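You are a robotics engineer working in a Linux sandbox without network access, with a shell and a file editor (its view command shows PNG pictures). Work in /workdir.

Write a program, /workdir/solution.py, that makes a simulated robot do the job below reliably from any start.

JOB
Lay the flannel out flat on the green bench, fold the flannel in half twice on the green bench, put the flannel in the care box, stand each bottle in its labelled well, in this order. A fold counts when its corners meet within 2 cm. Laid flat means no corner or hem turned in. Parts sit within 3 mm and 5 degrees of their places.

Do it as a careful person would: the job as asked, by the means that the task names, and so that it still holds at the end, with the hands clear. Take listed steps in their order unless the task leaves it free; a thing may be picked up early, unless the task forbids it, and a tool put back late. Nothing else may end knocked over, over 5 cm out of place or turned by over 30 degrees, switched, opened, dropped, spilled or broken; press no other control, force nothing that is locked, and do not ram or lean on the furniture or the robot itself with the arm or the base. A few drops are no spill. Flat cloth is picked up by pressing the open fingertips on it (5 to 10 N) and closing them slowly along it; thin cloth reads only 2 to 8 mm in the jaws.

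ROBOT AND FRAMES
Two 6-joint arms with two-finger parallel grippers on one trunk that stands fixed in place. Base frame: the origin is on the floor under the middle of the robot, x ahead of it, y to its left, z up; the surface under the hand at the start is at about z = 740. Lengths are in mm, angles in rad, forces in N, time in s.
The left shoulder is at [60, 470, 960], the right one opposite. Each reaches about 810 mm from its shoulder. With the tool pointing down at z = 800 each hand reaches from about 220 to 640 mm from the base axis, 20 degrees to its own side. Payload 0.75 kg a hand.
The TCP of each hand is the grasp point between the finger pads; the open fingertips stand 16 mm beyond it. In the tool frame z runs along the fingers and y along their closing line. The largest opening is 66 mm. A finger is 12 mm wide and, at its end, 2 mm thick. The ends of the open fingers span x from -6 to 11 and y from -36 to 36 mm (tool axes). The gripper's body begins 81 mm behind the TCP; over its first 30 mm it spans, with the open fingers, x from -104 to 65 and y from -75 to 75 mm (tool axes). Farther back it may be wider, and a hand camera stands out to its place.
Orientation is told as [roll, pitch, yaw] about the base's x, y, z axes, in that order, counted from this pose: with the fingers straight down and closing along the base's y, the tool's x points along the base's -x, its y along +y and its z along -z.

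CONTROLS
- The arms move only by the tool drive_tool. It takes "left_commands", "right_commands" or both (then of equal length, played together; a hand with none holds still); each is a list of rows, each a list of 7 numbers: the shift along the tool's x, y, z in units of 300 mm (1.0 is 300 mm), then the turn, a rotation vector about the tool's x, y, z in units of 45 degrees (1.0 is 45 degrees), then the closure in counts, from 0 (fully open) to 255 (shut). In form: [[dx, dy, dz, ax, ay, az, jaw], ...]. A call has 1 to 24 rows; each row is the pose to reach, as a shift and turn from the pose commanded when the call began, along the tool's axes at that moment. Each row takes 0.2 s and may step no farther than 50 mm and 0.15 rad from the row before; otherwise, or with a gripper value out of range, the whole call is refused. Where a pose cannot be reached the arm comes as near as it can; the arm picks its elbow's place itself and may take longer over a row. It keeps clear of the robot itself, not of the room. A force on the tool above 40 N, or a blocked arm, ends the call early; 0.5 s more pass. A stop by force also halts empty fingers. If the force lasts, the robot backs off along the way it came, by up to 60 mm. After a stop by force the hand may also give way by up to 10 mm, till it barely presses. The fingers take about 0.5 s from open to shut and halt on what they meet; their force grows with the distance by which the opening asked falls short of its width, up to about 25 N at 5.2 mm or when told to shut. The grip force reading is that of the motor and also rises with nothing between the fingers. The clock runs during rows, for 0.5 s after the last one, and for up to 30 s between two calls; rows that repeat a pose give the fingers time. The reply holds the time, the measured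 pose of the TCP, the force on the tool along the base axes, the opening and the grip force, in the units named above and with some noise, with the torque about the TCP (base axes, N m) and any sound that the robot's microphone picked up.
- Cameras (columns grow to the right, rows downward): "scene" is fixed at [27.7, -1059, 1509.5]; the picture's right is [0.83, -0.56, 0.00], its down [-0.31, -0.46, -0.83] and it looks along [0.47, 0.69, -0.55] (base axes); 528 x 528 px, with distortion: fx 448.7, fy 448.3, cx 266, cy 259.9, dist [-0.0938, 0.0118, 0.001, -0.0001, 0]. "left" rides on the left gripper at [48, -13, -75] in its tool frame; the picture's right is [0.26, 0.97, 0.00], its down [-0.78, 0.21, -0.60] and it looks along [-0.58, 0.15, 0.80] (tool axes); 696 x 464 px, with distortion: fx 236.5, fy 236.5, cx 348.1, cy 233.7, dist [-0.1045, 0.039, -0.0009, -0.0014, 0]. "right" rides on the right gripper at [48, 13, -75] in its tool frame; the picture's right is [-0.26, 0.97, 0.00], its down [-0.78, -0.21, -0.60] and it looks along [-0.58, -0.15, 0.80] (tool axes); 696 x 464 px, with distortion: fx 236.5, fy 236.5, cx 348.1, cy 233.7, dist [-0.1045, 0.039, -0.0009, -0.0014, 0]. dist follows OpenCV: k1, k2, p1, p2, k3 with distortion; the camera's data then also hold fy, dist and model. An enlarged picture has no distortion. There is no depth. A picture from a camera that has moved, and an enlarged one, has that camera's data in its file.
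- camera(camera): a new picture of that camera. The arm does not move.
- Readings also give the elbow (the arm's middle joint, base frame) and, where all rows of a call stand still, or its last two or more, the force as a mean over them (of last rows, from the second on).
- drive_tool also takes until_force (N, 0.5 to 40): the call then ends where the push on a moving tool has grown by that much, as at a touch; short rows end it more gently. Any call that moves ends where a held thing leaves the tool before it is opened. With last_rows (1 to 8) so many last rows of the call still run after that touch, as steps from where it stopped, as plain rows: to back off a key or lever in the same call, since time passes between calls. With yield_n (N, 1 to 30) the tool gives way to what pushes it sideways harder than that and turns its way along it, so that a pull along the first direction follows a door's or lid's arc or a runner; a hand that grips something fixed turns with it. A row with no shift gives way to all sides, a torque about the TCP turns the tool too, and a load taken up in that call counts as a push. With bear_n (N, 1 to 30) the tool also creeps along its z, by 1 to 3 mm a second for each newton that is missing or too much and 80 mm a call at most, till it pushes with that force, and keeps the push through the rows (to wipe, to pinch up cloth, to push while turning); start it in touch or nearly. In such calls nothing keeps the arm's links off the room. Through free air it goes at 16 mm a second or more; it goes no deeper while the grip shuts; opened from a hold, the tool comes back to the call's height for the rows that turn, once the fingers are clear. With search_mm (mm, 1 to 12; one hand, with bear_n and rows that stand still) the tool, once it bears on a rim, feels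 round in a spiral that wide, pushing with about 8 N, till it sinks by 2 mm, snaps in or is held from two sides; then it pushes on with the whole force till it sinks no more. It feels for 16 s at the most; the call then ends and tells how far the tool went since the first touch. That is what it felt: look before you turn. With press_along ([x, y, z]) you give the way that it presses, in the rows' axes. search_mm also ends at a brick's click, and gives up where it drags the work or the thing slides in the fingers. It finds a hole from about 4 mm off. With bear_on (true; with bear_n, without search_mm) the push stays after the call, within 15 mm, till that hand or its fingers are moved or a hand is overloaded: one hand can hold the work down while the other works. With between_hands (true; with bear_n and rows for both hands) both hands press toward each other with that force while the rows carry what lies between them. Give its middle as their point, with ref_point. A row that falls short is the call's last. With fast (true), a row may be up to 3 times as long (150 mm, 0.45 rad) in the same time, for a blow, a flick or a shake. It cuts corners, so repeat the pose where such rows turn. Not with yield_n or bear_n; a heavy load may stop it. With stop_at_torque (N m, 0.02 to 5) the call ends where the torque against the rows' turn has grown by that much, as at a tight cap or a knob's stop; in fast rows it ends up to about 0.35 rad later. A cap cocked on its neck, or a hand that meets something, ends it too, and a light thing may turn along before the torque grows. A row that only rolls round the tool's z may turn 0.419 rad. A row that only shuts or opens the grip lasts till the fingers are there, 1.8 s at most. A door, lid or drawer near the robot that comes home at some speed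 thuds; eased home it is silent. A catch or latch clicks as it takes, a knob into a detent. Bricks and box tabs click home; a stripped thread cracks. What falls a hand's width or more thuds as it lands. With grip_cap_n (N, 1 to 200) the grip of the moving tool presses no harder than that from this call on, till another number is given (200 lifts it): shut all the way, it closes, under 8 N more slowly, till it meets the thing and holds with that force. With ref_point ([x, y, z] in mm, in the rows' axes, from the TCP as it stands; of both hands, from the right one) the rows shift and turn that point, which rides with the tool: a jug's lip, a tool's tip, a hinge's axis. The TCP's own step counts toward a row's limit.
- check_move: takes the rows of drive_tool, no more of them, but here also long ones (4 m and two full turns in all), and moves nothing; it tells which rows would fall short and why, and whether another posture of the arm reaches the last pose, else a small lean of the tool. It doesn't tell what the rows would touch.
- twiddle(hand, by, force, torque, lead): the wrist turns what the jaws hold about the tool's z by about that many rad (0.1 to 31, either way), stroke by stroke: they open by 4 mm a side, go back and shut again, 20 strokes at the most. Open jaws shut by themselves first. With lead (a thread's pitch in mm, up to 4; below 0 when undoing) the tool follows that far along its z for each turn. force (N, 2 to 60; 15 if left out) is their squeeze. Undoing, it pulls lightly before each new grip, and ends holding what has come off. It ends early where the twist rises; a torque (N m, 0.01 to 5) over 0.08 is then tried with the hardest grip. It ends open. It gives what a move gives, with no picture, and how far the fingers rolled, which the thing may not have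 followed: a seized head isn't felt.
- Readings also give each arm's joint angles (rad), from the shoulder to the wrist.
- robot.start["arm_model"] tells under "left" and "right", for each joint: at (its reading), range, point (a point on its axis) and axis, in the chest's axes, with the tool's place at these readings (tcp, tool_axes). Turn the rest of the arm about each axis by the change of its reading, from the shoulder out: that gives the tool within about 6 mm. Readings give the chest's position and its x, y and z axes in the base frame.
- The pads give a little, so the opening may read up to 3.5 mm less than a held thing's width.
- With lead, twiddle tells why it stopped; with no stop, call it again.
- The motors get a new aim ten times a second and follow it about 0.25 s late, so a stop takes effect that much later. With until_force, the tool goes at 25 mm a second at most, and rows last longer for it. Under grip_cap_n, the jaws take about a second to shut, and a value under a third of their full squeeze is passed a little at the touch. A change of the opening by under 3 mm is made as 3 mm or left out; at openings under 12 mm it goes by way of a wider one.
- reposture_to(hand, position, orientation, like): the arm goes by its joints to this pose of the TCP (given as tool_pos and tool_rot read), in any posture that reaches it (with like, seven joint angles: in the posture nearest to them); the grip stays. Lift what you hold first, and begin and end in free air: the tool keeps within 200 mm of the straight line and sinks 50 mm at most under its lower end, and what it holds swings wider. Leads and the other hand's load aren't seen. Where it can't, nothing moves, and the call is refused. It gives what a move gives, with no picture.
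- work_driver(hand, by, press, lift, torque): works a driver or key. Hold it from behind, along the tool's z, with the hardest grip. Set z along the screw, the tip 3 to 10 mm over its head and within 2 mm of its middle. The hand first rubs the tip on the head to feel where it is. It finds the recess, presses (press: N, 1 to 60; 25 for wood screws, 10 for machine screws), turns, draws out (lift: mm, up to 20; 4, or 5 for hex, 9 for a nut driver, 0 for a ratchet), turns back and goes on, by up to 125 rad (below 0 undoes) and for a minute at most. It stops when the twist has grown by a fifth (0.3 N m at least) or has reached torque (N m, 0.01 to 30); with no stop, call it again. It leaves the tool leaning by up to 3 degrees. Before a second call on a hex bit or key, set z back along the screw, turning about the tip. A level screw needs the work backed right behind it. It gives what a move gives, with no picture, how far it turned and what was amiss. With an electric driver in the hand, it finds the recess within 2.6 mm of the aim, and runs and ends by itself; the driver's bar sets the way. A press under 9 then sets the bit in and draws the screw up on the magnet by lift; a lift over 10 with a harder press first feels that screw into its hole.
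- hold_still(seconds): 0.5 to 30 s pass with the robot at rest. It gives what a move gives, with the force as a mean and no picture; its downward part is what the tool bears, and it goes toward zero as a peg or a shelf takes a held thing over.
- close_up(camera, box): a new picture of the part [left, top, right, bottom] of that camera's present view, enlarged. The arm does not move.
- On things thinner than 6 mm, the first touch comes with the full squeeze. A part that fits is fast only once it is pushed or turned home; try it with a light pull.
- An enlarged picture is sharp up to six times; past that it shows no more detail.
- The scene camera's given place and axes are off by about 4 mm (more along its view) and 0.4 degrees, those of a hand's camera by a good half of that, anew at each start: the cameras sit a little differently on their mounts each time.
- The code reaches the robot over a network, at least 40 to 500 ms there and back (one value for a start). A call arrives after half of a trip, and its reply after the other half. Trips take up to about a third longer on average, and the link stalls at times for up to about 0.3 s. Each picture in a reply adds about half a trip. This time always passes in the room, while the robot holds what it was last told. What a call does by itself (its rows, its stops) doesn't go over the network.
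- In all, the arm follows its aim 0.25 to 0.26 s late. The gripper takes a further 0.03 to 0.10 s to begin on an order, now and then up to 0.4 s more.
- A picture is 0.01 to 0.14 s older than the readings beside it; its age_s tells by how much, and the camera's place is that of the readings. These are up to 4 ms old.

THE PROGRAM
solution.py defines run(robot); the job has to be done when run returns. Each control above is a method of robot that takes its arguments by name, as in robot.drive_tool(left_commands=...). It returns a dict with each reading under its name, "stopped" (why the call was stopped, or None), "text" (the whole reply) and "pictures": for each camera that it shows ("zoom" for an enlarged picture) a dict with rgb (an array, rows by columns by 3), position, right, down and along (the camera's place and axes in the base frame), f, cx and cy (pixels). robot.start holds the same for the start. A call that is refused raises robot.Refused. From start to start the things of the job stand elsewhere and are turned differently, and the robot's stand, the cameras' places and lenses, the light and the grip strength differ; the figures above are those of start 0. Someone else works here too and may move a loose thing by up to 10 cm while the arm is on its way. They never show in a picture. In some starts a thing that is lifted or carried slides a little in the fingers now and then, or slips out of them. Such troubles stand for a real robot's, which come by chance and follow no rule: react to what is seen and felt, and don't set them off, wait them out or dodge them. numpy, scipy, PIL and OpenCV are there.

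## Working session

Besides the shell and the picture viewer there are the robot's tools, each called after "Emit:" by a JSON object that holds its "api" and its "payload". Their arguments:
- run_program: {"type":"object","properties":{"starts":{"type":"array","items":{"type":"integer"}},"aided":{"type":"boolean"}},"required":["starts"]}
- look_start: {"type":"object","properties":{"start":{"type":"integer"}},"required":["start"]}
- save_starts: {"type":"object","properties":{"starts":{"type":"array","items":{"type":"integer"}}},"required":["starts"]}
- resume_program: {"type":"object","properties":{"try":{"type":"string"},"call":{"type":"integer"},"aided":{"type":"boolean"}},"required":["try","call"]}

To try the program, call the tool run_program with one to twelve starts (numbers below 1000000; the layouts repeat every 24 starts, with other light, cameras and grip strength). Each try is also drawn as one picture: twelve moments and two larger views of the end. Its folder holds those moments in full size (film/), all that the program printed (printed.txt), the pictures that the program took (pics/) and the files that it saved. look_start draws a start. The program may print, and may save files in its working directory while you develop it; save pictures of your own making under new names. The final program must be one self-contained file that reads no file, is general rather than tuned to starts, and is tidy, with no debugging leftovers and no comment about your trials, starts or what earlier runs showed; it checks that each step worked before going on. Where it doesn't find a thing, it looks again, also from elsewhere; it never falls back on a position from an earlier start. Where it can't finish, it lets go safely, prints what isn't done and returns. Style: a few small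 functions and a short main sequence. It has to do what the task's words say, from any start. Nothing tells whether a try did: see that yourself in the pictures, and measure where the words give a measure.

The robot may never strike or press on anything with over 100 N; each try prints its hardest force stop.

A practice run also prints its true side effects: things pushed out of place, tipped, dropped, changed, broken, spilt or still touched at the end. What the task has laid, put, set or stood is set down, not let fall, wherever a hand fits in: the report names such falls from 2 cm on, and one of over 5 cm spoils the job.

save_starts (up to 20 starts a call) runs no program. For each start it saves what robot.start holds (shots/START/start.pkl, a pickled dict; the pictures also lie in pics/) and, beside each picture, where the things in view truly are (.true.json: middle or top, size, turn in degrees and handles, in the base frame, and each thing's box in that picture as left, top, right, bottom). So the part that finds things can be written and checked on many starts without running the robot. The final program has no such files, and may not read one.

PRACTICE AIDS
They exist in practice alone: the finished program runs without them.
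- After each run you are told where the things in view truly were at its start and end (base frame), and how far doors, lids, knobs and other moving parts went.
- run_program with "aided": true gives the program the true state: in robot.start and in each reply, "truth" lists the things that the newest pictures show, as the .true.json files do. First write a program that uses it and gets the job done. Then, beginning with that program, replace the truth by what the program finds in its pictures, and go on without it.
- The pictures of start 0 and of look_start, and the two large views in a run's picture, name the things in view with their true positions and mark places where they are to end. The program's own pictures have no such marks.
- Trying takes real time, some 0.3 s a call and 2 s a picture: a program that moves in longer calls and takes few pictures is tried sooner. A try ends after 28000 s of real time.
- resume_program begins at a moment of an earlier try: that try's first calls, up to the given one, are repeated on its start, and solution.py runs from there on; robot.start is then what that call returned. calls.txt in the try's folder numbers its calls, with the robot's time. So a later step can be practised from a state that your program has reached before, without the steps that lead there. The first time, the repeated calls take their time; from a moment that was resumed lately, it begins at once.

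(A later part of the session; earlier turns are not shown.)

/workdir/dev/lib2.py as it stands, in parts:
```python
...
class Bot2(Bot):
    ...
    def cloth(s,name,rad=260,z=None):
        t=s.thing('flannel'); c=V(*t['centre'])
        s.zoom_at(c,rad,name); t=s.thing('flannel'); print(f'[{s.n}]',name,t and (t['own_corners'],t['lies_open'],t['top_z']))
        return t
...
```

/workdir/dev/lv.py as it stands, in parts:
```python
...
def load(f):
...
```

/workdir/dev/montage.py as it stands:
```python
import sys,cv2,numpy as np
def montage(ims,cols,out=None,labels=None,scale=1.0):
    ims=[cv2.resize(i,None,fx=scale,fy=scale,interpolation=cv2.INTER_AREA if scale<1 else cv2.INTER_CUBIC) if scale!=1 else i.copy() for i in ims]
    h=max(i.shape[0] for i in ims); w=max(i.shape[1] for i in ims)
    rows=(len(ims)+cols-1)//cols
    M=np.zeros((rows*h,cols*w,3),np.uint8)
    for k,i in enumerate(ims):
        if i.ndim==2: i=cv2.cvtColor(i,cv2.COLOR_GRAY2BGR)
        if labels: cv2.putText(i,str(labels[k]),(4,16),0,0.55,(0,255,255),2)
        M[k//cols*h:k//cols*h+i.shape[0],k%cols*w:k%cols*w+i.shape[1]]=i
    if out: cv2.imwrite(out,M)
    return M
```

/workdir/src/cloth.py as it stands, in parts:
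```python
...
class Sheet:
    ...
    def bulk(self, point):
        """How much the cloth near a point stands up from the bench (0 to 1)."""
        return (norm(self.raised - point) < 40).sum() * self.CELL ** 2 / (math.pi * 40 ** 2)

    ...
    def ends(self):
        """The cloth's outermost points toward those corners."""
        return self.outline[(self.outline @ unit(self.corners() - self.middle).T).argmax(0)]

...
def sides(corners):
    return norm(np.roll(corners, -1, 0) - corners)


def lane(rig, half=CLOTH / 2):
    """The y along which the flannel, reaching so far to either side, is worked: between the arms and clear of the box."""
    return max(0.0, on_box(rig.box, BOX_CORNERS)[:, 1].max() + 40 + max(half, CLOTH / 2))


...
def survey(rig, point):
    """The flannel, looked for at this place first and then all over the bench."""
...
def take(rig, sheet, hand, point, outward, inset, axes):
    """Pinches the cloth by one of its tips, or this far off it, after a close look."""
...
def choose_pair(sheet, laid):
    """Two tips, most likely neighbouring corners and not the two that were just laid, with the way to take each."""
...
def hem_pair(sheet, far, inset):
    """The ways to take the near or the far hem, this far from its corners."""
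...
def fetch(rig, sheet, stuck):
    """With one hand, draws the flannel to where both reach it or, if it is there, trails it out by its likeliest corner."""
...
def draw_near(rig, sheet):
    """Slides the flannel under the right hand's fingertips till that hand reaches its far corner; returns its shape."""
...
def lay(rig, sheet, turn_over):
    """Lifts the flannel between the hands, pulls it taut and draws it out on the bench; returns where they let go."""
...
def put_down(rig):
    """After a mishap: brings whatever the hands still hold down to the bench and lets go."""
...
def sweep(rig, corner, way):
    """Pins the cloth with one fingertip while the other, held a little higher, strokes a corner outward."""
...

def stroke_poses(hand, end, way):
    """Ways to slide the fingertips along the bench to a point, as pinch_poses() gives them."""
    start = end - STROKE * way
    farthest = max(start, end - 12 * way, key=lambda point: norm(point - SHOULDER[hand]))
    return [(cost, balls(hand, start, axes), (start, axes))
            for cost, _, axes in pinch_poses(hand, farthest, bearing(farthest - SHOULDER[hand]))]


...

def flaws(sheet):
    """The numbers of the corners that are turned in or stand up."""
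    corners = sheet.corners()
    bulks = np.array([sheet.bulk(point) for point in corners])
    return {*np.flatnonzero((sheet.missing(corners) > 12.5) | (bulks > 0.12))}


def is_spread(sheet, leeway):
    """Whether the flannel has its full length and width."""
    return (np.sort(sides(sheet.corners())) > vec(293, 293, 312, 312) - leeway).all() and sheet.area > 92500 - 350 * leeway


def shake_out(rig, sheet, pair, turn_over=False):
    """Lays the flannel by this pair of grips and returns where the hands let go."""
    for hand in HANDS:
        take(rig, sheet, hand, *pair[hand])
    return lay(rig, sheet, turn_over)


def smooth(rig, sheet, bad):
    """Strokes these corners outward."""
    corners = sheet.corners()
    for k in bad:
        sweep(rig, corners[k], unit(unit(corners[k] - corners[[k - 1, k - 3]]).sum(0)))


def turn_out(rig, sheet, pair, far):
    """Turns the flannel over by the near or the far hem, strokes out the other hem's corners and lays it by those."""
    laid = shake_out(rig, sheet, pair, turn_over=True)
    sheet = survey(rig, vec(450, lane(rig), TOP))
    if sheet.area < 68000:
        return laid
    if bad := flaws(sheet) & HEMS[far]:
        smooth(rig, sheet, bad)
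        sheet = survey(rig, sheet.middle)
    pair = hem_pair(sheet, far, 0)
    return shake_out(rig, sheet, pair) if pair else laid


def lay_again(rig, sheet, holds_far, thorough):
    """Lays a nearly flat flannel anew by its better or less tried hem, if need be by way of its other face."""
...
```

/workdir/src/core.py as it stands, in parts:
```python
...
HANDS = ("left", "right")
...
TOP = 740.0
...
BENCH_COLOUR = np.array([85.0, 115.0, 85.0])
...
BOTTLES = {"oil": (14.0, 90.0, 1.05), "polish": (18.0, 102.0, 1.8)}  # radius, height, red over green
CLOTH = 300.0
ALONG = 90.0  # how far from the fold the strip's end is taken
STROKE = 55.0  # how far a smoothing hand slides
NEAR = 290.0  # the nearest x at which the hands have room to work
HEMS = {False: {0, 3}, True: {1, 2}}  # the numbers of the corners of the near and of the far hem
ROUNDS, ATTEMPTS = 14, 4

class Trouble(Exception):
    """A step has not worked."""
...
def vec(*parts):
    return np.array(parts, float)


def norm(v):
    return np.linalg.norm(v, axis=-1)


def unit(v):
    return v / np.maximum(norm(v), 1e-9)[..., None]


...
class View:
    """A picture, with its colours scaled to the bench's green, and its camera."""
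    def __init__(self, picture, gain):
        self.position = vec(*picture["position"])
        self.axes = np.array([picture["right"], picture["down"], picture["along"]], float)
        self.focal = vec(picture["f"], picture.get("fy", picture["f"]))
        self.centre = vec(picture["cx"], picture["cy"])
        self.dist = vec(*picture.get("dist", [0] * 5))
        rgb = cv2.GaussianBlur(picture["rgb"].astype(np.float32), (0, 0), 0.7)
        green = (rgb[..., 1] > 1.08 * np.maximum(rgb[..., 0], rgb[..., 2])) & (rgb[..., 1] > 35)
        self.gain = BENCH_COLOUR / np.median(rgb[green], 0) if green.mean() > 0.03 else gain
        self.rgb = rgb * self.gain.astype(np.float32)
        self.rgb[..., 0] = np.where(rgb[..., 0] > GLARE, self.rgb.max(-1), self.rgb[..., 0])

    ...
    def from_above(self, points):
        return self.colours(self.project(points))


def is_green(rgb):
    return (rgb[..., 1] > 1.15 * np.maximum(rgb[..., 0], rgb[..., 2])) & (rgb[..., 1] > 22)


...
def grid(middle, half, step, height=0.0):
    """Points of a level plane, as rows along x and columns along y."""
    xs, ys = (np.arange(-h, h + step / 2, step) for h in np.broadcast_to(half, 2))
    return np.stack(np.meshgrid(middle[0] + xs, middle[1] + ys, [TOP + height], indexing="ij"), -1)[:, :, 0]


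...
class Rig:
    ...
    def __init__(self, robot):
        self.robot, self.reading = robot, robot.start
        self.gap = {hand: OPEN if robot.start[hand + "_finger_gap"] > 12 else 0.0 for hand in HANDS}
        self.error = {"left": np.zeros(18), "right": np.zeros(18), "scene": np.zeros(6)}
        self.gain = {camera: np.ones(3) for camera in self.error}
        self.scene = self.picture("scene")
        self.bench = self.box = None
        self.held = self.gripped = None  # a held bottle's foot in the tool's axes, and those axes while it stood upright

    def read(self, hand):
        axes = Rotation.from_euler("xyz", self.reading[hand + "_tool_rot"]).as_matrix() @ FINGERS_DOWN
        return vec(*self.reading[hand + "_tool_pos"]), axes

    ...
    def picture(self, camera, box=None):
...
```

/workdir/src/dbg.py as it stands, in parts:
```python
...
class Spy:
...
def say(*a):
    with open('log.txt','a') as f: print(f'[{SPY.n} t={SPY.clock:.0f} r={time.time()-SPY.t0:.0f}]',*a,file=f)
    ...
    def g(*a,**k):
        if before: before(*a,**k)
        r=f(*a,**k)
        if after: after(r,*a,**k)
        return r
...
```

```bash
cd /workdir && cat src/bottles.py src/dbg.py dev/w3.py; cat b.sh x.sh f.sh s.sh l.sh r.sh
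```

```text
# ---------------------------------------------------------------- seeing the bottles and the box

def greenness(rgb):
    return np.clip((rgb[..., 1] - np.maximum(rgb[..., 0], rgb[..., 2])) / (rgb[..., 1] + 15) / 0.15, 0, 1)


def likeness(view, name, feet, way=UP, sunk=False):
    """How much the picture looks like this bottle (0 to 1) with its foot at each of a grid of places."""
    radius, height, redness = BOTTLES[name]
    sight = view.position - feet
    near = radius * unit(sight - (sight @ way)[..., None] * way)
    body, label, cap = (view.from_above(feet + offset) for offset in (
        0.9 * near + (height - 24) * way if sunk else near + 12 * way, near + 48 * way, 0.6 * near + (height - 5) * way))
    tests = ((np.abs(np.log((body[..., 0] + 1) / (body[..., 1] + 1) / redness)) < 0.23) & (body[..., 1] > 2.1 * body[..., 2]),
             (label.min(-1) > 0.62 * label.max(-1)) & (label[..., 0] > np.maximum(0.88 * label[..., 1], 70)),
             (cap.max(-1) > 1) & (cap.max(-1) < 75) & ~is_green(cap))
    return np.prod([cv2.blur(test.astype(np.float32), (4, 4)) for test in tests], 0)


def fit_bottle(view, name, guess, whole=True):
    """The place near a guess at which the outline of the bottle, or of its lower part, stands out best from the green."""
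    radius, height, _ = BOTTLES[name]
    yaw = bearing(view.position - guess)
    rim = [(toward(yaw + a), radius - 1, 0.5) for a in np.linspace(-1.2, 1.2, 13)]
    rim += [(toward(yaw + side * 1.45), radius, z) for side in (-1, 1) for z in np.linspace(4, height - 30 if whole else 22, 9)]
    rim += [(-toward(yaw + a), 11, height) for a in np.linspace(-1, 1, 7) if whole]
    outer, inner = (np.array([(r + step) * way + z * UP for way, r, z in rim]) for step in (1.5, -1.5))
    for half, step in ((16, 2), (3, 0.25)):
        places = grid(guess, half, step).reshape(-1, 1, 3)
        contrast = (greenness(view.from_above(places + outer)) - greenness(view.from_above(places + inner))).mean(1)
        guess = places[contrast > contrast.max() - 0.02, 0].mean(0)
    return guess, contrast.max()


def find_bottles(rig, names):
    """Where these bottles stand on the bench; one that is seen nowhere is left out."""
    places = grid(rig.bench, BENCH_HALF - 10, 3)
    scores = dict.fromkeys(names, 0.0)
    for look, (x, y) in enumerate(((100, -300), (100, -30), (-100, -400), (100, 250), (-150, 0), (200, -450))):
        point = at_height(rig.bench + [x, y], 0)
        for view in views_of(rig, point, ["right" if point[1] < 100 else "left"]):
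            scores = {name: scores[name] + likeness(view, name, places) * (off_box(rig.box, places) > 5) for name in names}
        if look and all(score.max() > 0.9 for score in scores.values()):
            break
    return {name: places[np.unravel_index(score.argmax(), score.shape)]
            for name, score in scores.items() if score.max() > 0.5}


def find_box(rig):
    """Looks where the box stands now."""
    views = views_of(rig, on_box(rig.box, STILL), ["right"])
    for guess in (rig.box, rough_box(views[0], rig.bench)):
        box, rest = fit_borders(views, lambda view, box: (view, [part[-64:] for part in borders(rig.bench, box, view.position)]),
                                guess, vec(40, 40, 0.2), (20, 12, 6, 4, 3))
        if rest < 1.2:
            rig.box = box
            return views
    raise Trouble("the care box is not to be seen")


def find_well(view, box, name):
    """The middle of the mouth of the well that fits this bottle, and how clearly it shows (0 to 1)."""
    radius = BOTTLES[name][0] + 0.8
    points = on_box(box, grid(vec(0, WELLS), (108, 36), 0.5, STRIP - TOP))
    red = view.from_above(points)[..., 0]
    light = np.clip(red / (np.percentile(red, 75) + 1) - 0.5, 0, 0.5) * 2
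    off = norm(grid(STILL, 24, 0.5)[..., :2]) - radius
    ring = np.sign(off) * (np.abs(off) < 2.5)
    fit = cv2.filter2D(light, -1, ring / np.where(ring > 0, (ring > 0).sum(), (ring < 0).sum()))[40:-40, 40:-40]
    return points[40:-40, 40:-40][fit > fit.max() - 0.01].mean(0), fit.max()


def seated(rig):
    """The places of the bottles that stand in the wells."""
    views = [*find_box(rig), rig.look_at(on_box(rig.box, vec(0, WELLS, 50)), 130)]
    places = on_box(rig.box, grid(vec(0, WELLS), (90, 6), 1.5, 4 - TOP))
    scores = {name: sum(likeness(view, name, places, sunk=True) for view in views) for name in BOTTLES}
    return {name: places[np.unravel_index(score.argmax(), score.shape)] for name, score in scores.items()
            if score.max() > 0.5 and find_well(views[0], rig.box, name)[1] < 0.42}


# ---------------------------------------------------------------- handling the bottles

def around(point, others, tilts):
    """The best axes for the right hand to hold a bottle at this point, clear of other bottles."""
    options = []
    for spin in (0, 0.3, -0.3, 0.6, -0.6, 0.9, -0.9):
        for tilt in tilts:
            axes = facing(bearing(point - SHOULDER["right"]) + spin, tilt)
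            tip = point + TIP * axes[:, 2]
            middles, radii = balls("right", tip, axes)
            cover = np.vstack([tip + FINGER_BALLS[:, :3] @ axes.T, middles[2:]]), np.r_[FINGER_BALLS[:, 3], radii[2:]]
            room = min([room_between(cover, (other + np.outer([20, 50, 84], UP), 18)) for other in others], default=99)
            options.append((100 * tilt + 15 * abs(spin) + 4 * max(10 - room, 0) + 20 * overreach("right", tip, axes), axes))
    return min(options, key=lambda option: option[0])[1]


def pick(rig, name, foot, others):
    """Grips a bottle below its shoulder and notes where its foot is from the fingertips, in the tool's axes."""
    radius, height, _ = BOTTLES[name]
    axes = around(at_height(foot, height - 36), others, np.arange(0, 1.2, 0.04))
    rig.gap["right"] = OPEN
    for back in (110, 70):
        rig.move({"right": [(at_height(foot, height - 36) + back * (UP - 1.2 * axes[:, 2] * [1, 1, 0]), axes)]})
        foot, contrast = fit_bottle(rig.look("right"), name, foot)
        if contrast < 0.45:
            raise Trouble(f"the {name} bottle is no longer where it was")
    tip = at_height(foot, height - 36) + TIP * axes[:, 2]
    rig.settle({"right": (tip + 62 * UP - 10 * axes[:, 2], axes)}, 2.5)
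    rig.move({"right": [(tip - 10 * axes[:, 2], axes)]}, 25)
    rig.settle({"right": (tip, axes)})
    rig.drive({"right": [(STILL, STILL, gap) for gap in (54, 46, 40, 34, 28, 20, 0, 0)]}, may_stop=True)
    if abs(rig.opening("right") - 2 * radius + 1.5) > 4:
        raise Trouble(f"the fingers have missed the {name} bottle")
    seen, contrast = fit_bottle(rig.look("right"), name, foot, whole=False)
    tip, rig.gripped = rig.pose("right")
    rig.held = ((seen if contrast > 0.5 and norm(seen - foot) < 5 else foot) - tip) @ rig.gripped


def held_foot(rig):
    tip, axes = rig.pose("right")
    return tip + axes @ rig.held


def upright(rig, point, others):
    """The right hand's axes for standing the held bottle at this point."""
    axes = rig.gripped
    best = around(at_height(point, 60), others, [tilt_of(axes)])
    return turn(UP * (bearing(np.cross(best[:, 1], UP)) - bearing(np.cross(axes[:, 1], UP)))) @ axes


def with_foot(rig, point, height, axes):
    """The pose that has the held bottle's foot at this height above a point."""
    return at_height(point, height) - axes @ rig.held, axes


def bring(rig, point, height, axes, others):
    """Carries the held bottle to above this point, over whatever is in the way."""
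    start, now = held_foot(rig), rig.pose("right")[1]
    track = np.linspace(start, point, 20)
    over = max(height, 48 if off_box(rig.box, track).min() < 35 else 18)
    if any(norm((track - other)[:, :2]).min() < 75 for other in others):
        over, start = 145, start - 20 * level(start - SHOULDER["right"])
        rig.settle({"right": with_foot(rig, start, over, now)}, 6, 0.1)
    rig.move({"right": [with_foot(rig, start, over, now), with_foot(rig, point, over, axes)]}, 35, ease=3)
    rig.settle({"right": with_foot(rig, point, height, axes)}, 2.5)
    if rig.opening("right") < 20:
        raise Trouble("the bottle has slipped from the fingers")


def lower(rig, point, floor, axes):
    """Lets the held bottle down on a point by small steps till it bears on something; returns how far it is above the floor."""
    height = held_foot(rig)[2] - TOP
    for _ in range(30):
        rig.move({"right": [with_foot(rig, point if height > STRIP - 6 else held_foot(rig), height - 2.5, axes)]})
        before, height = height, held_foot(rig)[2] - TOP
        if height < floor + 0.5 or before - height < 1.2 and rig.reading["right_ft_force"][2] > 10:
            break
    return height - floor


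def leave(rig):
    """Opens the right hand and lifts it off a standing bottle."""
    width = rig.opening("right")
    rig.drive({"right": [(STILL, STILL, min(width + more, OPEN)) for more in (5, 12, 22)]}, may_stop=True)
    tip, axes = rig.pose("right")
    rig.move({"right": [(tip + 70 * UP - 10 * axes[:, 2], axes), leaned("right", tip + 120 * UP - 30 * axes[:, 2], axes)]}, 30)


def free_spot(rig, others):
    """A place beyond the box, away from the flannel's lane, that the right hand reaches well."""
    spots = grid(vec(rig.box[0] + 235, -480), (60, 130), 10).reshape(-1, 3)
    cost = norm(spots - at_height(SHOULDER["right"], 0)) + 0.3 * np.abs(spots[:, 1] + 450)
    cost += 1000 * (np.abs(spots[:, :2] - rig.bench) > BENCH_HALF - 35).any(1)
    return spots[(cost + sum(20 * np.maximum(85 - norm(spots - other), 0) for other in others)).argmin()]


def set_aside(rig, others):
    """Stands the held bottle on a free part of the bench."""
    spot = free_spot(rig, others)
    axes = upright(rig, spot, others)
    bring(rig, spot, 10, axes, others)
    lower(rig, spot, 0, axes)
    leave(rig)


def stand_in_well(rig, name, well, others):
    """Looks at the held bottle's well from close by and lets the bottle down into it."""
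    axes = upright(rig, well, others)
    beside = 54 * level(axes[:, 1]) - 110 * math.sin(tilt_of(axes)) * level(axes[:, 2])
    for off in (0, 1.5, -1.5):
        bring(rig, well + beside, 48, axes, others)
        well, clearness = find_well(rig.look("right"), rig.box, name)
        if clearness < 0.38:
            raise Trouble(f"the well for the {name} bottle is not to be seen")
        aim = well + off * np.cross(UP, level(axes[:, 1]))
        rig.move({"right": [with_foot(rig, aim, 46, axes)]})
        rig.settle({"right": with_foot(rig, aim, 36, axes)}, 1.0)
        if lower(rig, aim, 4, axes) < 11:
            return leave(rig)
    raise Trouble(f"the {name} bottle does not go into its well")


def move_bottle(rig, feet, names, others, into_well):
    """Takes the nearest of the named bottles and stands it aside or, if it is near enough, in its well."""
    name = min(names, key=lambda name: norm(feet[name] - SHOULDER["right"]))
    others = [*others, *(foot for other, foot in feet.items() if other != name)]
    try:
        if into_well and norm((feet[name] - SHOULDER["right"])[:2]) < 622:
            well = find_well(views_of(rig, on_box(rig.box, vec(-60, WELLS, 0)), ["right"])[0], rig.box, name)[0]
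            pick(rig, name, feet[name], others)
            stand_in_well(rig, name, well, others)
        else:
            pick(rig, name, feet[name], others)
            set_aside(rig, others)
    except Trouble:
        if rig.gap["right"] == 0 and rig.opening("right") > 20 and rig.held is not None:
            set_aside(rig, others)
        else:
            leave(rig)
    rig.held = None


def clear_lane(rig):
    """Stands the bottles aside that are where the flannel and the hands have to go."""
    for _ in range(6):
        feet = find_bottles(rig, BOTTLES)
        names = [name for name, foot in feet.items() if foot[1] > lane(rig) - 310 or foot[0] < rig.box[0] + 145]
        if not names:
            return
        move_bottle(rig, feet, names, [], False)


def place_bottles(rig):
    """Stands each bottle in its well."""
    for _ in range(10):
        wells = seated(rig)
        if len(wells) == len(BOTTLES):
            return
        feet = find_bottles(rig, [name for name in BOTTLES if name not in wells])
        if not feet:
            break
        move_bottle(rig, feet, feet, wells.values(), True)
    raise Trouble("not every bottle is seen standing in its well")


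# ================= development aids
import pickle, time, traceback, re
np.set_printoptions(precision=1, suppress=True, linewidth=220, legacy='1.25')
X,Y,Z0=AHEAD,LEFT,STILL
class Spy:
    def __init__(s, robot):
        s.r=robot; s.start=robot.start; s.Refused=robot.Refused; s.n=0; s.truth={}; s.t0=time.time(); s.clock=0; s.note(robot.start)
    def note(s, r):
        s.last=r
        for t in r.get('truth') or []:
            s.truth.setdefault(t['name'],{}).update(t)
        if 'clock' in r: s.clock=r['clock']
    def __getattr__(s, name):
        f=getattr(s.r,name)
        def call(**k):
            r=f(**k); s.n+=1; s.note(r)
            for h in HANDS:
                j=r.get(h+'_joint angles')
                if j and name=='drive_tool' and h+'_commands' in k and (abs(j[4])>1.9 or abs(j[5])<.12 or j[5]<0 or abs(j[6])>2.8): say('WRIST',h,j,r[h+'_tool_pos'])
            if name=='reposture_to': say('REPOSTURE',k['hand'],r[k['hand']+'_joint angles'])
            if r.get('stopped'): say('STOP', r['stopped'][:130])
            if name=='drive_tool':
                t=' | '.join(l for l in r['text'].split('\n') if not re.match(r'^(clock|left_|right_|chest)',l) and l.strip())
                if not r.get('stopped') and re.search('short|near|reach|limit|thud|sound|slid|slip|felt|sank',t): say('TEXT',t[:260])
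            return r
        return call
SPY=RIG=None
def say(*a):
    with open('log.txt','a') as f: print(f'[{SPY.n} t={SPY.clock:.0f} r={time.time()-SPY.t0:.0f}]',*a,file=f)
def dump(view,name):
    im=view.rgb if hasattr(view,'rgb') else view
    cv2.imwrite(f'v{SPY.n:03d}_{name}.jpg',np.clip(im,0,255).astype(np.uint8)[...,::-1],[1,92])
def keep(name,*things):
    def small(t):
        if isinstance(t,View):
            t=copy.copy(t); t.rgb=np.clip(t.rgb,0,255).astype(np.uint8); return dict(t.__dict__)
        if isinstance(t,(list,tuple)): return [small(u) for u in t]
        return t
    pickle.dump([small(things),copy.deepcopy(SPY.truth)],open(f'k{SPY.n:03d}_{name}.pkl','wb'))
def aided(): return 'flannel' in SPY.truth
def own(): return np.array(SPY.truth['flannel']['own_corners']) if aided() else np.zeros((4,3))
def told():
    t=SPY.truth.get('flannel'); return f"{np.array(t['own_corners']).astype(int).tolist()} open {t['lies_open']} top {t['top_z']}" if t else ''
def meet():
    c=own(); return np.sort(norm(c[:,None]-c)[np.triu_indices(4,1)]).round().astype(int).tolist()
def snap(rig,name,point=None,radius=260):
    if point is None: point=vec(*SPY.truth['flannel']['centre']) if aided() else vec(430,80,760)
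    v=rig.look_at(point,radius); dump(v,name); say(name,told(),meet()); return v
def gaps(rig): return [rig.opening(h) for h in HANDS]
def state(rig,h,tag):
    r=rig.reading; say(tag,h,'tip',rig.tip(h),'tilt %.0f'%np.degrees(tilt_of(rig.pose(h)[1])),'gap',r[h+'_finger_gap'],'F',r[h+'_ft_force'])
def cal_text(rig): return 'CAL='+repr(dict(error={k:np.round(v,5).tolist() for k,v in rig.error.items()},bench=np.round(rig.bench,2).tolist(),box=np.round(rig.box,4).tolist()))
def cal_load(rig,c):
    rig.error={k:np.array(v) for k,v in c['error'].items()}; rig.bench=np.array(c['bench']); rig.box=np.array(c['box'])
def begin(robot):
    global SPY,RIG
    SPY=Spy(robot); RIG=Rig(SPY); return RIG
def setup(robot):
    rig=begin(robot); park(rig); find_bench(rig)
    for h in HANDS: calibrate(rig,h)
    say(cal_text(rig)); return rig
def wrap(name,after=None,before=None):
    f=globals().get(name)
    if f is None: return
    def g(*a,**k):
        if before: before(*a,**k)
        r=f(*a,**k)
        if after: after(r,*a,**k)
        return r
    globals()[name]=g
_ti=Trouble.__init__
def _t(s,*a): _ti(s,*a); say('TROUBLE',*a)
Trouble.__init__=_t
_si=Sheet.__init__
def _s(s,rig,views,*a,**k): s.views=views; _si(s,rig,views,*a,**k)
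Sheet.__init__=_s
def plan_view(sheet,half=230):
    "rectified views side by side with the outline"
    g=grid(sheet.middle,half,1,1); out=[]
    best=max(sheet.views,key=lambda v:is_orange(v.from_above(g),v.gain).mean()-2*(v.from_above(g).max(-1)<45).mean()+.03*(v.camera=='scene'))
    im=np.clip(best.from_above(g),0,255).astype(np.uint8)[::-1,::-1].copy()
    px=lambda p:(int(half-(p[1]-sheet.middle[1])),int(half-(p[0]-sheet.middle[0])))
    for p in sheet.outline[::3]: cv2.circle(im,px(p),0,(255,255,255))
    for p in own(): cv2.circle(im,px(p),4,(0,0,255),1)
    return im,px
def _survey(s,rig,*a):
    keep('survey',s.views,rig.bench); c=s.corners()
    say('survey area %.0f'%s.area,'sides',sides(c).round(),'miss',s.missing(c).round(),'bulk',[round(s.bulk(p),2) for p in c],told())
    im,px=plan_view(s)
    for p,o,sc in s.tips(): cv2.putText(im,'%.1f'%sc,px(p+o*14+Y*12),0,.45,(255,255,0),1)
    dump(im,'survey')
wrap('survey',_survey)
_pair=lambda r,s,*a,**k: say('pair',r and [(t[0][:2].round().tolist(),'true' if norm((own()-t[0])[:,:2]).min()<14 else 'no','deep' if t[2].any() else 'end',round(tilt_of(t[3]),2),'c%d'%norm((own()-t[0])[:,:2]).argmin()) for t in r.values()])
wrap('choose_pair',_pair); wrap('hem_pair',_pair)
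wrap('pinch',lambda r,rig,poses,gap,*a: say('pinch',r,gap,[(h[0],p[0][:2].round().tolist(),rig.opening(h),'d',int(norm((own()-p[0])[:,:2]).min())) for h,p in poses.items()]))
wrap('stretch',lambda r,rig,p: say('stretched to',int(span(rig)),gaps(rig),rig.reading['left_ft_force'],rig.reading['right_ft_force']),lambda rig,p: say('stretch from',int(span(rig))))
wrap('put_down',None,lambda rig: say('put_down',gaps(rig)))
wrap('trail',None,lambda rig,h: say('trail',h)); wrap('fetch',None,lambda rig,s,st: say('fetch',s.middle,st))
wrap('draw_near',lambda r,rig,s: r is s or say('drawn'))
wrap('lay',None,lambda rig,s,turn_over: say('lay flip' if turn_over else 'lay'))
wrap('sweep',None,lambda rig,c,w: say('mend',c))
def tb(name): return np.array(SPY.truth.get(name+' bottle',{}).get('centre',[0,0,0]))
def _fb(r,view,name,guess,whole=True):
    say('fit',name,'err',(r[0]-tb(name))[:2],'moved',(r[0]-guess)[:2],'contrast %.2f'%r[1],whole)
    if r[1]<.55:
        u=view.project(r[0]+10*UP).astype(int); x,y=np.clip(u[0]-150,0,396),np.clip(u[1]-150,0,164); im=view.rgb.copy()
        for p in view.project(np.array([r[0]+BOTTLES[name][0]*toward(a) for a in np.arange(0,6.28,.3)])): cv2.circle(im,tuple(p.round().astype(int)),0,(0,255,255))
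        dump(im[y:y+300,x:x+300],'held')
wrap('fit_bottle',_fb)
wrap('find_bottles',lambda r,rig,n: say('bottles',{k:(v[:2].round().tolist(),int(norm((v-tb(k))[:2]))) for k,v in r.items()}))
wrap('find_box',lambda r,rig: say('box',np.round(rig.box[:2],1),round(rig.box[2],3),SPY.truth.get('care box',{}).get('top')))
def _fw(r,view,box,name):
    say('well',name,((r[0]-at_height(box,0))@turn(UP*box[2])),'clear %.2f'%r[1])
    im=view.from_above(grid(r[0],60,.4,STRIP))[::-1,::-1].copy(); cv2.circle(im,(150,150),int((BOTTLES[name][0]+.8)/.4),(255,0,0),1); dump(im,'well')
wrap('find_well',_fw)
wrap('pick',lambda r,rig,n,*a: say('picked',n,'held',rig.held,'tilt %.2f'%tilt_of(rig.gripped),'gap',rig.opening('right')))
wrap('lower',lambda r,rig,p,f,a: say('lowered to %.1f'%r,'off',(held_foot(rig)-p)[:2],rig.reading['right_ft_force']))
wrap('seated',lambda r,rig: say('seated',list(r)))

def _snap(name,radius=200): return lambda r,rig,*a: (snap(rig,name,None,radius),say('gaps',gaps(rig)))
wrap('first_fold',_snap('fold1')); wrap('second_fold',_snap('fold2',130)); wrap('turn_round',_snap('turned',130)); wrap('put_in_box',_snap('boxed',150))
wrap('clamp',lambda r,rig,h,*a: say('clamp',h,rig.opening(h)))
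wrap('take_end',_snap('end_taken'))
wrap('unevenness',lambda r,stack,size:(say('neat',r,sides(stack.corners())-np.tile(size,2)/2,meet()),keep('neat',stack.views,RIG.bench,RIG.box,size),dump(stack.views[-1],'neat')))
wrap('flatten',lambda r,rig: snap(rig,'FLAT'))
wrap('take_fold',_snap('taken',130))
wrap('get_bearings',lambda r,rig: say(cal_text(rig)))
LIMIT=1650
class Abort(Exception): pass
def _lim(*a,**k):
    if time.time()-SPY.t0>LIMIT: raise Abort()
wrap('survey',None,_lim)
def _cl(rig,h,*a):
    if a==(2.5,): v=rig.look(h); u=v.project(rig.tip(h)).astype(int); dump(v.rgb[max(u[1]-170,0):u[1]+130,max(u[0]-200,0):u[0]+200],'in')
wrap('clamp',None,_cl)
def run(robot):
    rig=begin(robot); get_bearings(rig)
    try: put_away(rig); say('AWAY',meet())
    except (Trouble,Abort): pass
    try: place_bottles(rig); say('BOTTLES')
    except Trouble: pass
    park(rig); snap(rig,'end',on_box(rig.box,vec(0,-20,30)),190)
#!/bin/bash
cd /workdir; cat src/core.py $(for f in "${@:1:$#-1}"; do echo src/$f.py; done) src/dbg.py dev/${@: -1}.py > solution.py; python3 -m py_compile solution.py
#!/bin/bash
# ./x.sh gN first-batch-number
cd /workdir; (cat dev/gl.py dev/$1.py; python3 dev/cal.py ${2:-067}) > dev/x.py; ./b.sh $(cat dev/parts) x
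#!/bin/bash
# the final program
cd /workdir; cat src/core.py src/cloth.py src/bottles.py src/fold.py src/main.py > solution.py; python3 -m py_compile solution.py
#!/bin/bash
# one line per start of a batch
cd /workdir; date +%T
for d in $(ls -dv runs/$1_*); do echo "${d#*start}: $(grep -E 'survey area|\] (lay|drawn|mend|trail|fetch|FLAT|TROUBLE|REPOST|put_down)' $d/log.txt | sed -E 's/.*open 0?([0-9.]+) .*/\1/; s/.*lay flip/F/; s/.*\] lay/L/; s/.*mend.*/m/; s/.*drawn.*/d/; s/.*trail.*/t/; s/.*fetch.*/f/; s/.*FLAT/FLAT/; s/.*TROUBLE.*/!/; s/.*REPOST.*/R/; s/.*put_down.*/p/' | tr '\n' ' ')"; done
#!/bin/bash
# logs of a batch: ./l.sh 044 'pattern' width
cd /workdir; date +%T; for d in $(ls -dv runs/$1_*); do echo "== $d"; grep -E "${2:-.}" $d/log.txt | grep -v CAL= | cut -c1-${3:-220}; done
#!/bin/bash
# show newest run's log and make its montage
cd /workdir; d=$(ls -d runs/* | tail -1); date +%T; echo $d; grep -v -E 'CAL=|fit ' $d/log.txt | cut -c1-${3:-230}; python3 dev/mv.py "$d/v*.jpg" ${1:-4} ${2:-0.7}
```

```bash
cd /workdir && python3 - <<'EOF'
import re
p='src/core.py'; s=open(p).read()
old=s[s.index("        rgb = cv2.GaussianBlur(picture"):s.index("        self.rgb[..., 0] = np.where")]
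new='''        self.rgb = rgb = cv2.GaussianBlur(picture["rgb"].astype(np.float32), (0, 0), 0.7)
        if gain is None:
            ahead = self.from_above(grid(vec(520, -70), (200, 420), 10))
            gain = BENCH_COLOUR / np.median(ahead[ahead.min(-1) > 20], 0)
        green = is_green(rgb * gain) & (rgb[..., 1] > 35)
        self.gain = BENCH_COLOUR / np.median(rgb[green], 0) if green.mean() > 0.03 else gain
        self.rgb = rgb * self.gain.astype(np.float32)
'''
s=s.replace(old,new)
s=s.replace("self.gain = {camera: np.ones(3) for camera in self.error}","self.gain = dict.fromkeys(self.error)")
s=s.replace('STROKE = 55.0  # how far a smoothing hand slides\n','')
s=s.replace("CLOTH = 300.0\n","SIZE = np.array([292.0, 313.0])  # the flannel's sides\nCLOTH = 300.0  # and about their mean\n")
open(p,'w').write(s)
p='src/cloth.py'; s=open(p).read()
s=s[:s.index("def stroke_poses")]+s[s.index("def flaws"):]
open(p,'w').write(s)
EOF
cat dev/lv.py; cat dev/fa.py; ls runs/094_start57/pics | head; cat runs/094_start57/calls.txt | head -20
```

```text
# load kept surveys
import sys,pickle,glob,types,numpy as np,cv2,os
sys.path.insert(0,'/workdir/dev')
src=''.join(open(f'/workdir/src/{p}.py').read() for p in ('core','cloth','bottles','fold'))
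exec(src,globals())
from montage import montage
np.set_printoptions(precision=2,suppress=True,linewidth=200,legacy='1.25')
def load(f):
    (vs,bench),truth=pickle.load(open(f,'rb'))
    views=[]
    for d in vs:
        v=View.__new__(View); v.__dict__.update(d); v.rgb=v.rgb.astype(np.float32); v.rgb[...,0]=np.where(v.rgb[...,0]>GLARE*v.gain[0]-1,v.rgb.max(-1),v.rgb[...,0]); views.append(v)
    c=None
    try: c=eval([l for l in open(os.path.dirname(f)+'/log.txt') if 'CAL=' in l][0].split('CAL=')[1])
    except Exception: pass
    rig=types.SimpleNamespace(bench=bench,box=np.array(c['box']) if c else np.r_[bench+[-130,-264],0])
    return rig,views,truth
import json
def cal_of(run): return eval([l for l in open(run+'/log.txt') if 'CAL=' in l][0].split('CAL=')[1])
def pic(run,n):
    "a program's picture, placed"
    f=glob.glob(f'{run}/pics/{n:03d}_*.json')[0]; cam=f.split('_')[-1][:-5]; d=json.load(open(f)); d['rgb']=cv2.imread(f[:-4]+'png')[...,::-1]
    v=View(d,np.ones(3)); c=cal_of(run); ks=sorted(glob.glob(run+'/k*_survey.pkl'))
    if cam=='zoom':
        cam='scene' if norm(v.position-json.load(open(glob.glob(run+'/pics/*scene.json')[0]))['position'])<5 else 'left' if v.position[1]>-50 else 'right'
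    v.camera=cam; e=np.array(c['error'][cam])
    if cam!='scene':
        k=[u for u in load(ks[0])[1] if u.camera==cam][0]; tt,ta=true_pose(k.lines,*k.tool,e)
        R=(ta@turn(e[15:18])).T@k.axes.T; m=(k.position-tt)@ta-e[12:15]
        ax=v.axes.T@R.T; v.tool=(v.position-ax@m,ax); v.lines=joint_lines(cam,*v.tool)
    return placed(v,e)
exec(open('/workdir/dev/lv.py').read())
rows=[]
for f in sorted(sum((glob.glob(f'/workdir/runs/{b}_*/k*_survey.pkl') for b in sys.argv[1:]),[])):
    rig,views,truth=load(f); t=truth.get('flannel')
    if not t or t['lies_open']<.88: continue
    try: s=Sheet(rig,views)
    except Trouble: continue
    c=s.corners(); o=np.array(t['own_corners']); o=o[[norm((o-p)[:,:2]).argmin() for p in c]]
    rows.append(dict(f=f,c=c,o=o,miss=s.missing(c),bulk=np.array([s.bulk(p) for p in c]),area=s.area,open=t['lies_open'],top=t['top_z'],room=off_box(rig.box,c).min(),tips=s.outline[norm(s.outline[:,None]-c).argmin(0)]))
pickle.dump(rows,open('/workdir/dev/fa.pkl','wb')); print(len(rows))
000_left.json
000_left.png
000_right.json
000_right.png
000_scene.json
000_scene.png
001_scene.json
001_scene.png
003_scene.json
003_scene.png
1 0.2 s camera
2 3.1 s drive_tool
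3 3.6 s camera
4 8.2 s drive_tool
5 8.4 s camera
6 11.6 s drive_tool
7 11.8 s camera
```

```bash
cd /workdir && cat > dev/cc.py <<'EOF'
exec(open('/workdir/dev/lv.py').read())
def P(f):
    d=json.load(open(f)); d['rgb']=cv2.imread(f[:-4]+'png')[...,::-1]; return d
out=[]
for run in sorted(glob.glob('runs/09[0-4]_*'))+sorted(glob.glob('runs/08[2-8]_*')):
    row=[]
    for cam in ('scene','left','right'):
        fs=[f for f in sorted(glob.glob(f'{run}/pics/*_{cam}.json')) if '000_' not in f]
        if not fs or 'CAL=' not in open(run+'/log.txt').read() and not run.endswith('57'): continue
        d=P(fs[0]); v=View(d,None); v2=View(d,v.gain)
        rgb=cv2.GaussianBlur(d['rgb'].astype(np.float32),(0,0),.7); g=(rgb[...,1]>1.08*np.maximum(rgb[...,0],rgb[...,2]))&(rgb[...,1]>35)
        old=BENCH_COLOUR/np.median(rgb[g],0) if g.mean()>.03 else np.ones(3)
        row.append((cam[0],round(np.abs(np.log(v.gain/old)).max(),3),round(np.abs(np.log(v.gain/v2.gain)).max(),3),round(is_green(v.rgb).mean(),2)))
    if row: print(run[5:],row)
EOF
python3 dev/cc.py | awk '{print}' | cut -c1-140 | sort -u -k1,1 | tail -45
```

```text
082_start28 [('s', 0.001, 0.0, 0.18), ('l', 0.001, 0.001, 0.18), ('r', 0.001, 0.0, 0.22)]
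082_start29 [('s', 0.002, 0.001, 0.17), ('l', 0.0, 0.0, 0.21), ('r', 0.001, 0.0, 0.25)]
082_start30 [('s', 0.001, 0.001, 0.24), ('l', 0.001, 0.0, 0.17), ('r', 0.0, 0.0, 0.24)]
082_start31 [('s', 0.0, 0.0, 0.17), ('l', 0.001, 0.0, 0.23), ('r', 0.002, 0.003, 0.22)]
082_start33 [('s', 0.001, 0.0, 0.17), ('l', 0.006, 0.007, 0.24), ('r', 0.001, 0.001, 0.22)]
082_start34 [('s', 0.002, 0.0, 0.27), ('l', 0.001, 0.0, 0.2), ('r', 0.015, 0.011, 0.24)]
082_start35 [('s', 0.001, 0.0, 0.26), ('l', 0.0, 0.0, 0.24), ('r', 0.002, 0.0, 0.22)]
082_start36 [('s', 0.002, 0.0, 0.18), ('l', 0.002, 0.001, 0.18), ('r', 0.001, 0.0, 0.23)]
082_start37 [('s', 0.003, 0.001, 0.16), ('l', 0.001, 0.001, 0.21), ('r', 0.001, 0.0, 0.23)]
082_start40 [('s', 0.0, 0.0, 0.18), ('l', 0.0, 0.0, 0.25), ('r', 0.002, 0.0, 0.2)]
082_start41 [('s', 0.003, 0.0, 0.23), ('l', 0.001, 0.0, 0.18), ('r', 0.004, 0.0, 0.22)]
082_start42 [('s', 0.002, 0.001, 0.2), ('l', 0.032, 0.015, 0.23), ('r', 0.002, 0.0, 0.22)]
087_start30 [('s', 0.001, 0.001, 0.24), ('l', 0.001, 0.0, 0.17), ('r', 0.0, 0.0, 0.24)]
087_start31 [('s', 0.0, 0.0, 0.17), ('l', 0.001, 0.0, 0.24), ('r', 0.001, 0.004, 0.22)]
087_start33 [('s', 0.001, 0.0, 0.17), ('l', 0.005, 0.007, 0.23), ('r', 0.0, 0.0, 0.22)]
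087_start35 [('s', 0.001, 0.0, 0.26), ('l', 0.001, 0.0, 0.24), ('r', 0.002, 0.0, 0.22)]
087_start36 [('s', 0.002, 0.0, 0.18), ('l', 0.003, 0.001, 0.18), ('r', 0.001, 0.0, 0.23)]
087_start37 [('s', 0.003, 0.001, 0.16), ('l', 0.001, 0.001, 0.21), ('r', 0.001, 0.0, 0.23)]
087_start38 [('s', 0.001, 0.0, 0.2), ('l', 0.0, 0.0, 0.26), ('r', 0.001, 0.0, 0.22)]
087_start39 [('s', 0.001, 0.0, 0.29), ('l', 0.001, 0.0, 0.26), ('r', 0.001, 0.001, 0.2)]
087_start40 [('s', 0.0, 0.0, 0.18), ('l', 0.001, 0.0, 0.25), ('r', 0.002, 0.0, 0.2)]
087_start42 [('s', 0.002, 0.001, 0.2), ('l', 0.031, 0.015, 0.23), ('r', 0.002, 0.001, 0.22)]
087_start43 [('s', 0.054, 0.0, 0.18), ('l', 0.006, 0.0, 0.23), ('r', 0.017, 0.0, 0.23)]
087_start45 [('s', 0.002, 0.001, 0.23), ('l', 0.001, 0.0, 0.23), ('r', 0.001, 0.001, 0.21)]
094_start49 [('s', 0.001, 0.0, 0.19), ('l', 0.0, 0.0, 0.22), ('r', 0.0, 0.0, 0.22)]
094_start51 [('s', 0.003, 0.0, 0.31), ('l', 0.001, 0.0, 0.13), ('r', 0.002, 0.0, 0.26)]
094_start55 [('s', 0.001, 0.001, 0.2), ('l', 0.001, 0.0, 0.25), ('r', 0.001, 0.002, 0.21)]
094_start56 [('s', 0.002, 0.0, 0.21), ('l', 0.001, 0.0, 0.19), ('r', 0.001, 0.001, 0.24)]
094_start57 [('s', 0.356, 0.0, 0.2)]
094_start58 [('s', 0.002, 0.0, 0.25), ('l', 0.0, 0.0, 0.2), ('r', 0.002, 0.001, 0.24)]
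094_start62 [('s', 0.0, 0.0, 0.21), ('l', 0.001, 0.0, 0.26), ('r', 0.001, 0.0, 0.22)]
094_start63 [('s', 0.001, 0.0, 0.26), ('l', 0.001, 0.0, 0.26), ('r', 0.006, 0.004, 0.2)]
094_start65 [('s', 0.005, 0.0, 0.24), ('l', 0.004, 0.001, 0.17), ('r', 0.002, 0.0, 0.22)]
094_start66 [('s', 0.004, 0.002, 0.21), ('l', 0.0, 0.0, 0.23), ('r', 0.034, 0.001, 0.21)]
094_start68 [('s', 0.003, 0.0, 0.21), ('l', 0.002, 0.001, 0.16), ('r', 0.002, 0.0, 0.23)]
094_start70 [('s', 0.0, 0.0, 0.14), ('l', 0.0, 0.0, 0.25), ('r', 0.01, 0.003, 0.18)]
```

```bash
cd /workdir && python3 - <<'EOF'
p='src/cloth.py'; s=open(p).read()
s=s[:s.index("def flaws")]+'''def flaws(sheet):
    """The numbers of the corners that are turned in or stand up."""
    corners = sheet.corners()
    bulks = np.array([sheet.bulk(point) for point in corners])
    return {*np.flatnonzero((sheet.missing(corners) > 11.5) | (bulks > 0.25))}


def shortfalls(sheet):
    """How much each side lacks of its length, from end to end."""
    lengths = sides(sheet.ends())
    return min((np.tile(size, 2) - lengths for size in (SIZE, SIZE[::-1])), key=norm)


def shake_out(rig, sheet, pair, turn_over=False):
    """Lays the flannel by this pair of grips and returns where the hands let go."""
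    for hand in HANDS:
        take(rig, sheet, hand, *pair[hand])
    return lay(rig, sheet, turn_over)


def smooth(rig, sheet, numbers=range(4)):
    """Strokes these corners outward, if they are turned in, or along a side that they leave too short."""
    corners, short, bad = sheet.corners(), shortfalls(sheet), flaws(sheet)
    lags = corners - sheet.outline[norm(sheet.outline[:, None] - corners).argmin(0)]
    for k in numbers:
        ways = unit(corners[k] - corners[[k - 1, k - 3]])
        if k in bad and (ways @ lags[k]).min() > 0.4 * norm(lags[k]):
            sweep(rig, corners[k], unit(ways.sum(0)))
            continue
        for way, across, side, other in zip(ways, ways[::-1], (k - 1, k), (k - 1, k - 3)):
            if short[side] > 8 and (lags[k] + lags[other]) @ way > -3:
                sweep(rig, corners[k] - 10 * across, way)


def turn_out(rig, sheet, pair, far):
    """Turns the flannel over by the near or the far hem, strokes out the other hem's corners and lays it by those."""
    laid = shake_out(rig, sheet, pair, turn_over=True)
    sheet = survey(rig, vec(450, lane(rig), TOP))
    if sheet.area < 68000:
        return laid
    if bad := flaws(sheet) & HEMS[far]:
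        smooth(rig, sheet, bad)
        sheet = survey(rig, sheet.middle)
    pair = hem_pair(sheet, far, 0)
    return shake_out(rig, sheet, pair) if pair else laid


def lay_again(rig, sheet, holds_far, thorough):
    """Lays a nearly flat flannel anew by its better or less tried hem, if need be by way of its other face."""
    bad = flaws(sheet)
    far = min(HEMS, key=lambda far: len(bad & HEMS[far]) + 0.6 * holds_far[-2:].count(far) + 0.1 * (holds_far[-1:] == [far]))
    far = holds_far[-1] if thorough and holds_far and not bad else far
    sheet = draw_near(rig, sheet) if far else sheet
    if thorough and (pair := hem_pair(sheet, far, 40)):
        return turn_out(rig, sheet, pair, far)
    if pair := hem_pair(sheet, far, 0) or hem_pair(sheet, not far, 0) or choose_pair(sheet, []):
        return shake_out(rig, sheet, pair)
    raise Trouble("the flannel is out of reach")


def flatten(rig):
    """Shakes the flannel out and smooths it till it lies flat, and returns its shape."""
    place, areas, laid, holds_far, relays, smoothed = vec(450, lane(rig) + 120, TOP), [], [], [], 0, []
    for _ in range(ROUNDS):
        sheet = survey(rig, place)
        place, short, missing = vec(450, lane(rig), TOP), shortfalls(sheet).max(), sheet.missing(sheet.corners()).max()
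        if not flaws(sheet) and short < min(10 + len(smoothed) + relays, 14):
            return sheet
        try:
            if short < 30 and missing < 40 and len(smoothed) < 2 and all(short + missing < before - 3 for before in smoothed):
                smoothed.append(short + missing)
                smooth(rig, sheet)
                continue
            areas, smoothed = [*areas, sheet.area], []
            if sheet.area > 80000 and missing < 45:
                areas, relays = [], relays + 1
                laid = lay_again(rig, sheet, holds_far, relays % 3 == 0)
            else:
                stuck = len(areas) > 3 and max(areas[-3:]) < 1.05 * areas[-4]
                sheet = draw_near(rig, sheet) if sheet.area > 58000 and holds_far[-1:] == [False] else sheet
                if stuck or not (pair := choose_pair(sheet, laid)):
                    areas, laid, holds_far = [], [], []
                    fetch(rig, sheet, stuck)
                    continue
                laid = shake_out(rig, sheet, pair)
            holds_far.append(laid[0, 0] > 450)
        except Trouble:
            put_down(rig)
    raise Trouble("the flannel does not come to lie flat")
'''
open(p,'w').write(s)
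p='src/core.py'; s=open(p).read()
s=s.replace("ROUNDS, ATTEMPTS = 14, 4","ROUNDS, ATTEMPTS = 24, 4")
open(p,'w').write(s)
p='src/dbg.py'; s=open(p).read()
s=s.replace("'sides',sides(c).round(),'miss'","'short',shortfalls(s).round(),'miss'")
s=s.replace("say('mend',c))","say('mend',c[:2],w[:2]))")
open(p,'w').write(s)
EOF
cat dev/q.py dev/fe.py; cat dev/gl.py; ./s.sh 094
```

```text
import sys,glob,re,ast,numpy as np
for d in sorted(sum((glob.glob(f'/workdir/runs/{b}_*') for b in sys.argv[1:]),[])):
    o=[]
    for l in open(d+'/log.txt'):
        m=re.search(r'survey area (\d+) sides \[(.*?)\] miss \[(.*?)\] bulk .*? (\[\[.*\]\]) open ([\d.]+)',l)
        if m:
            if float(m[5])<.85: o.append('_'); continue
            c=np.array(ast.literal_eval(m[4]))[:,:2]; s=np.linalg.norm(np.roll(c,-1,0)-c,axis=1)
            nom=np.array([292,313]*2) if abs(s-[292,313]*2).sum()<abs(s-[313,292]*2).sum() and 0 else None
            o.append((c,s))
        elif re.search(r'\] lay',l): o.append('F' if 'flip' in l else 'L')
        elif '] mend' in l: o.append('m')
        elif '] tug' in l: o.append('T')
        elif '] FLAT' in l: o.append('FLAT')
        elif 'put_down' in l: o.append('!')
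    S=np.array([x[1] for x in o if isinstance(x,tuple)])
    if not len(S): continue
    nom=np.array([292,313]*2 if S[:,1::2].max()>S[:,0::2].max() else [313,292]*2)
    out=[]
    for x in o:
        if isinstance(x,tuple):
            c,s=x; k=(nom-s).argmax(); e=c[(k+1)%4]-c[k]; mid=(c[k]+c[(k+1)%4])/2-c.mean(0)
            w=('f' if mid[0]>0 else 'n') if abs(e[1])>abs(e[0]) else ('l' if mid[1]>0 else 'r')
            out.append(f"{(nom-s).max():.0f}{w}")
        else: out.append(x)
    print(d[-11:],re.sub(r'^(_ |L )*','',' '.join(out)))
import sys,glob,re,ast,numpy as np
for d in sorted(sum((glob.glob(f'/workdir/runs/{b}_*') for b in sys.argv[1:]),[])):
    o=[]
    for l in open(d+'/log.txt'):
        m=re.search(r'\] (FLAT|fold1|end_taken|fold2|boxed) (\[\[.*\]\])',l)
        if not m: continue
        c=np.array(ast.literal_eval(m[2]))
        if m[1]=='FLAT' or not o and m[1]!='FLAT':
            e=c-c.mean(0); idx=np.argsort(np.arctan2(e[:,1],e[:,0])) if m[1]=='FLAT' else None  # NR FR FL NL
            if idx is None: break
            q=c[idx]; o.append('\n   flat '+str(np.linalg.norm(np.roll(q,-1,0)-q,axis=1).round().astype(int).tolist())); continue
        q=c[idx][:,:2]
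        if m[1] in('fold1','end_taken'): o.append(f"{m[1][:5]} R{(q[1]-q[0]).tolist()} L{(q[2]-q[3]).tolist()}")
        else: o.append(f"{m[1]} {(q-q[:2].mean(0)).round().astype(int).tolist()} ={np.linalg.norm(c[:,None]-c,axis=-1).max():.0f}")
    if o: print(d[-11:],*o)
def hview(rig,h,p,name):
    "close oblique look by a hand, cropped round p"
    t,a=reaching(h,at_height(p,0),0,.35); rig.gap[h]=OPEN
    rig.move({h:[(at_height(p,0)+95*unit(UP-a[:,2])-25*level(p-SHOULDER[h]),a)]}); v=rig.look(h); u=v.project(p).astype(int)
    x,y=np.clip(u[0]-90,0,516),np.clip(u[1]-90,0,284); dump(v.rgb[y:y+180,x:x+180],name); say(name,told())
def best_axes(h,p,yaw):
    return min([o for y in (yaw,yaw+math.pi,yaw-math.pi) for o in pinch_poses(h,p,y)],key=lambda o:o[0])[2]
01:00:34
49: .28 L .53 L .96 m .96 .96 ! p t .2 L .76 L .91 L .98 m .97 .89 d L .92 F .95 m .95 L .98 m .98 L .97 m .96 L 
51: .24 L .5 L .98 m .98 L .96 m m m .97 L .96 F .83 m .83 L .95 m m m .96 .96 ! p t .23 L .5 L .93 L .93 L 
55: .26 f .31 L .51 L .98 .98 ! 
56: .24 f .27 L .44 L .91 L .93 m m .94 L .98 .98 ! p ! .26 L .33 f .39 L .58 L .48 L .89 L .93 L 
57: ! ! ! ! 
58: .24 f .27 L .54 L .93 L .95 m m .95 L .99 .99 
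62: .23 f .25 L .51 f t .5 L .51 L .94 m .93 L .95 m m .96 L .94 m .95 F .89 L .99 m .99 L .97 m m ! p ! .97 m .97 L .98 m .97 L .98 m .98 F .82 L .93 L 
63: .2 f .23 L .47 f .52 L .95 L .96 m .96 .96 ! 
65: .22 f .25 L .51 L .96 .96 
66: .25 f .6 L .64 f t .44 L .85 L .88 L .92 .83 d L .91 .78 d L .9 L .9 .79 d L .9 L .91 .81 d L .87 L .91 .8 d L ! p ! .86 L .87 .82 d L 
68: .3 L .52 L .93 L .93 L .93 L .9 L .91 L .9 L .93 L .9 L .94 L .93 L .97 .97 ! p ! .27 L .32 ! p 
70: .25 f .27 L .97 .97 
```

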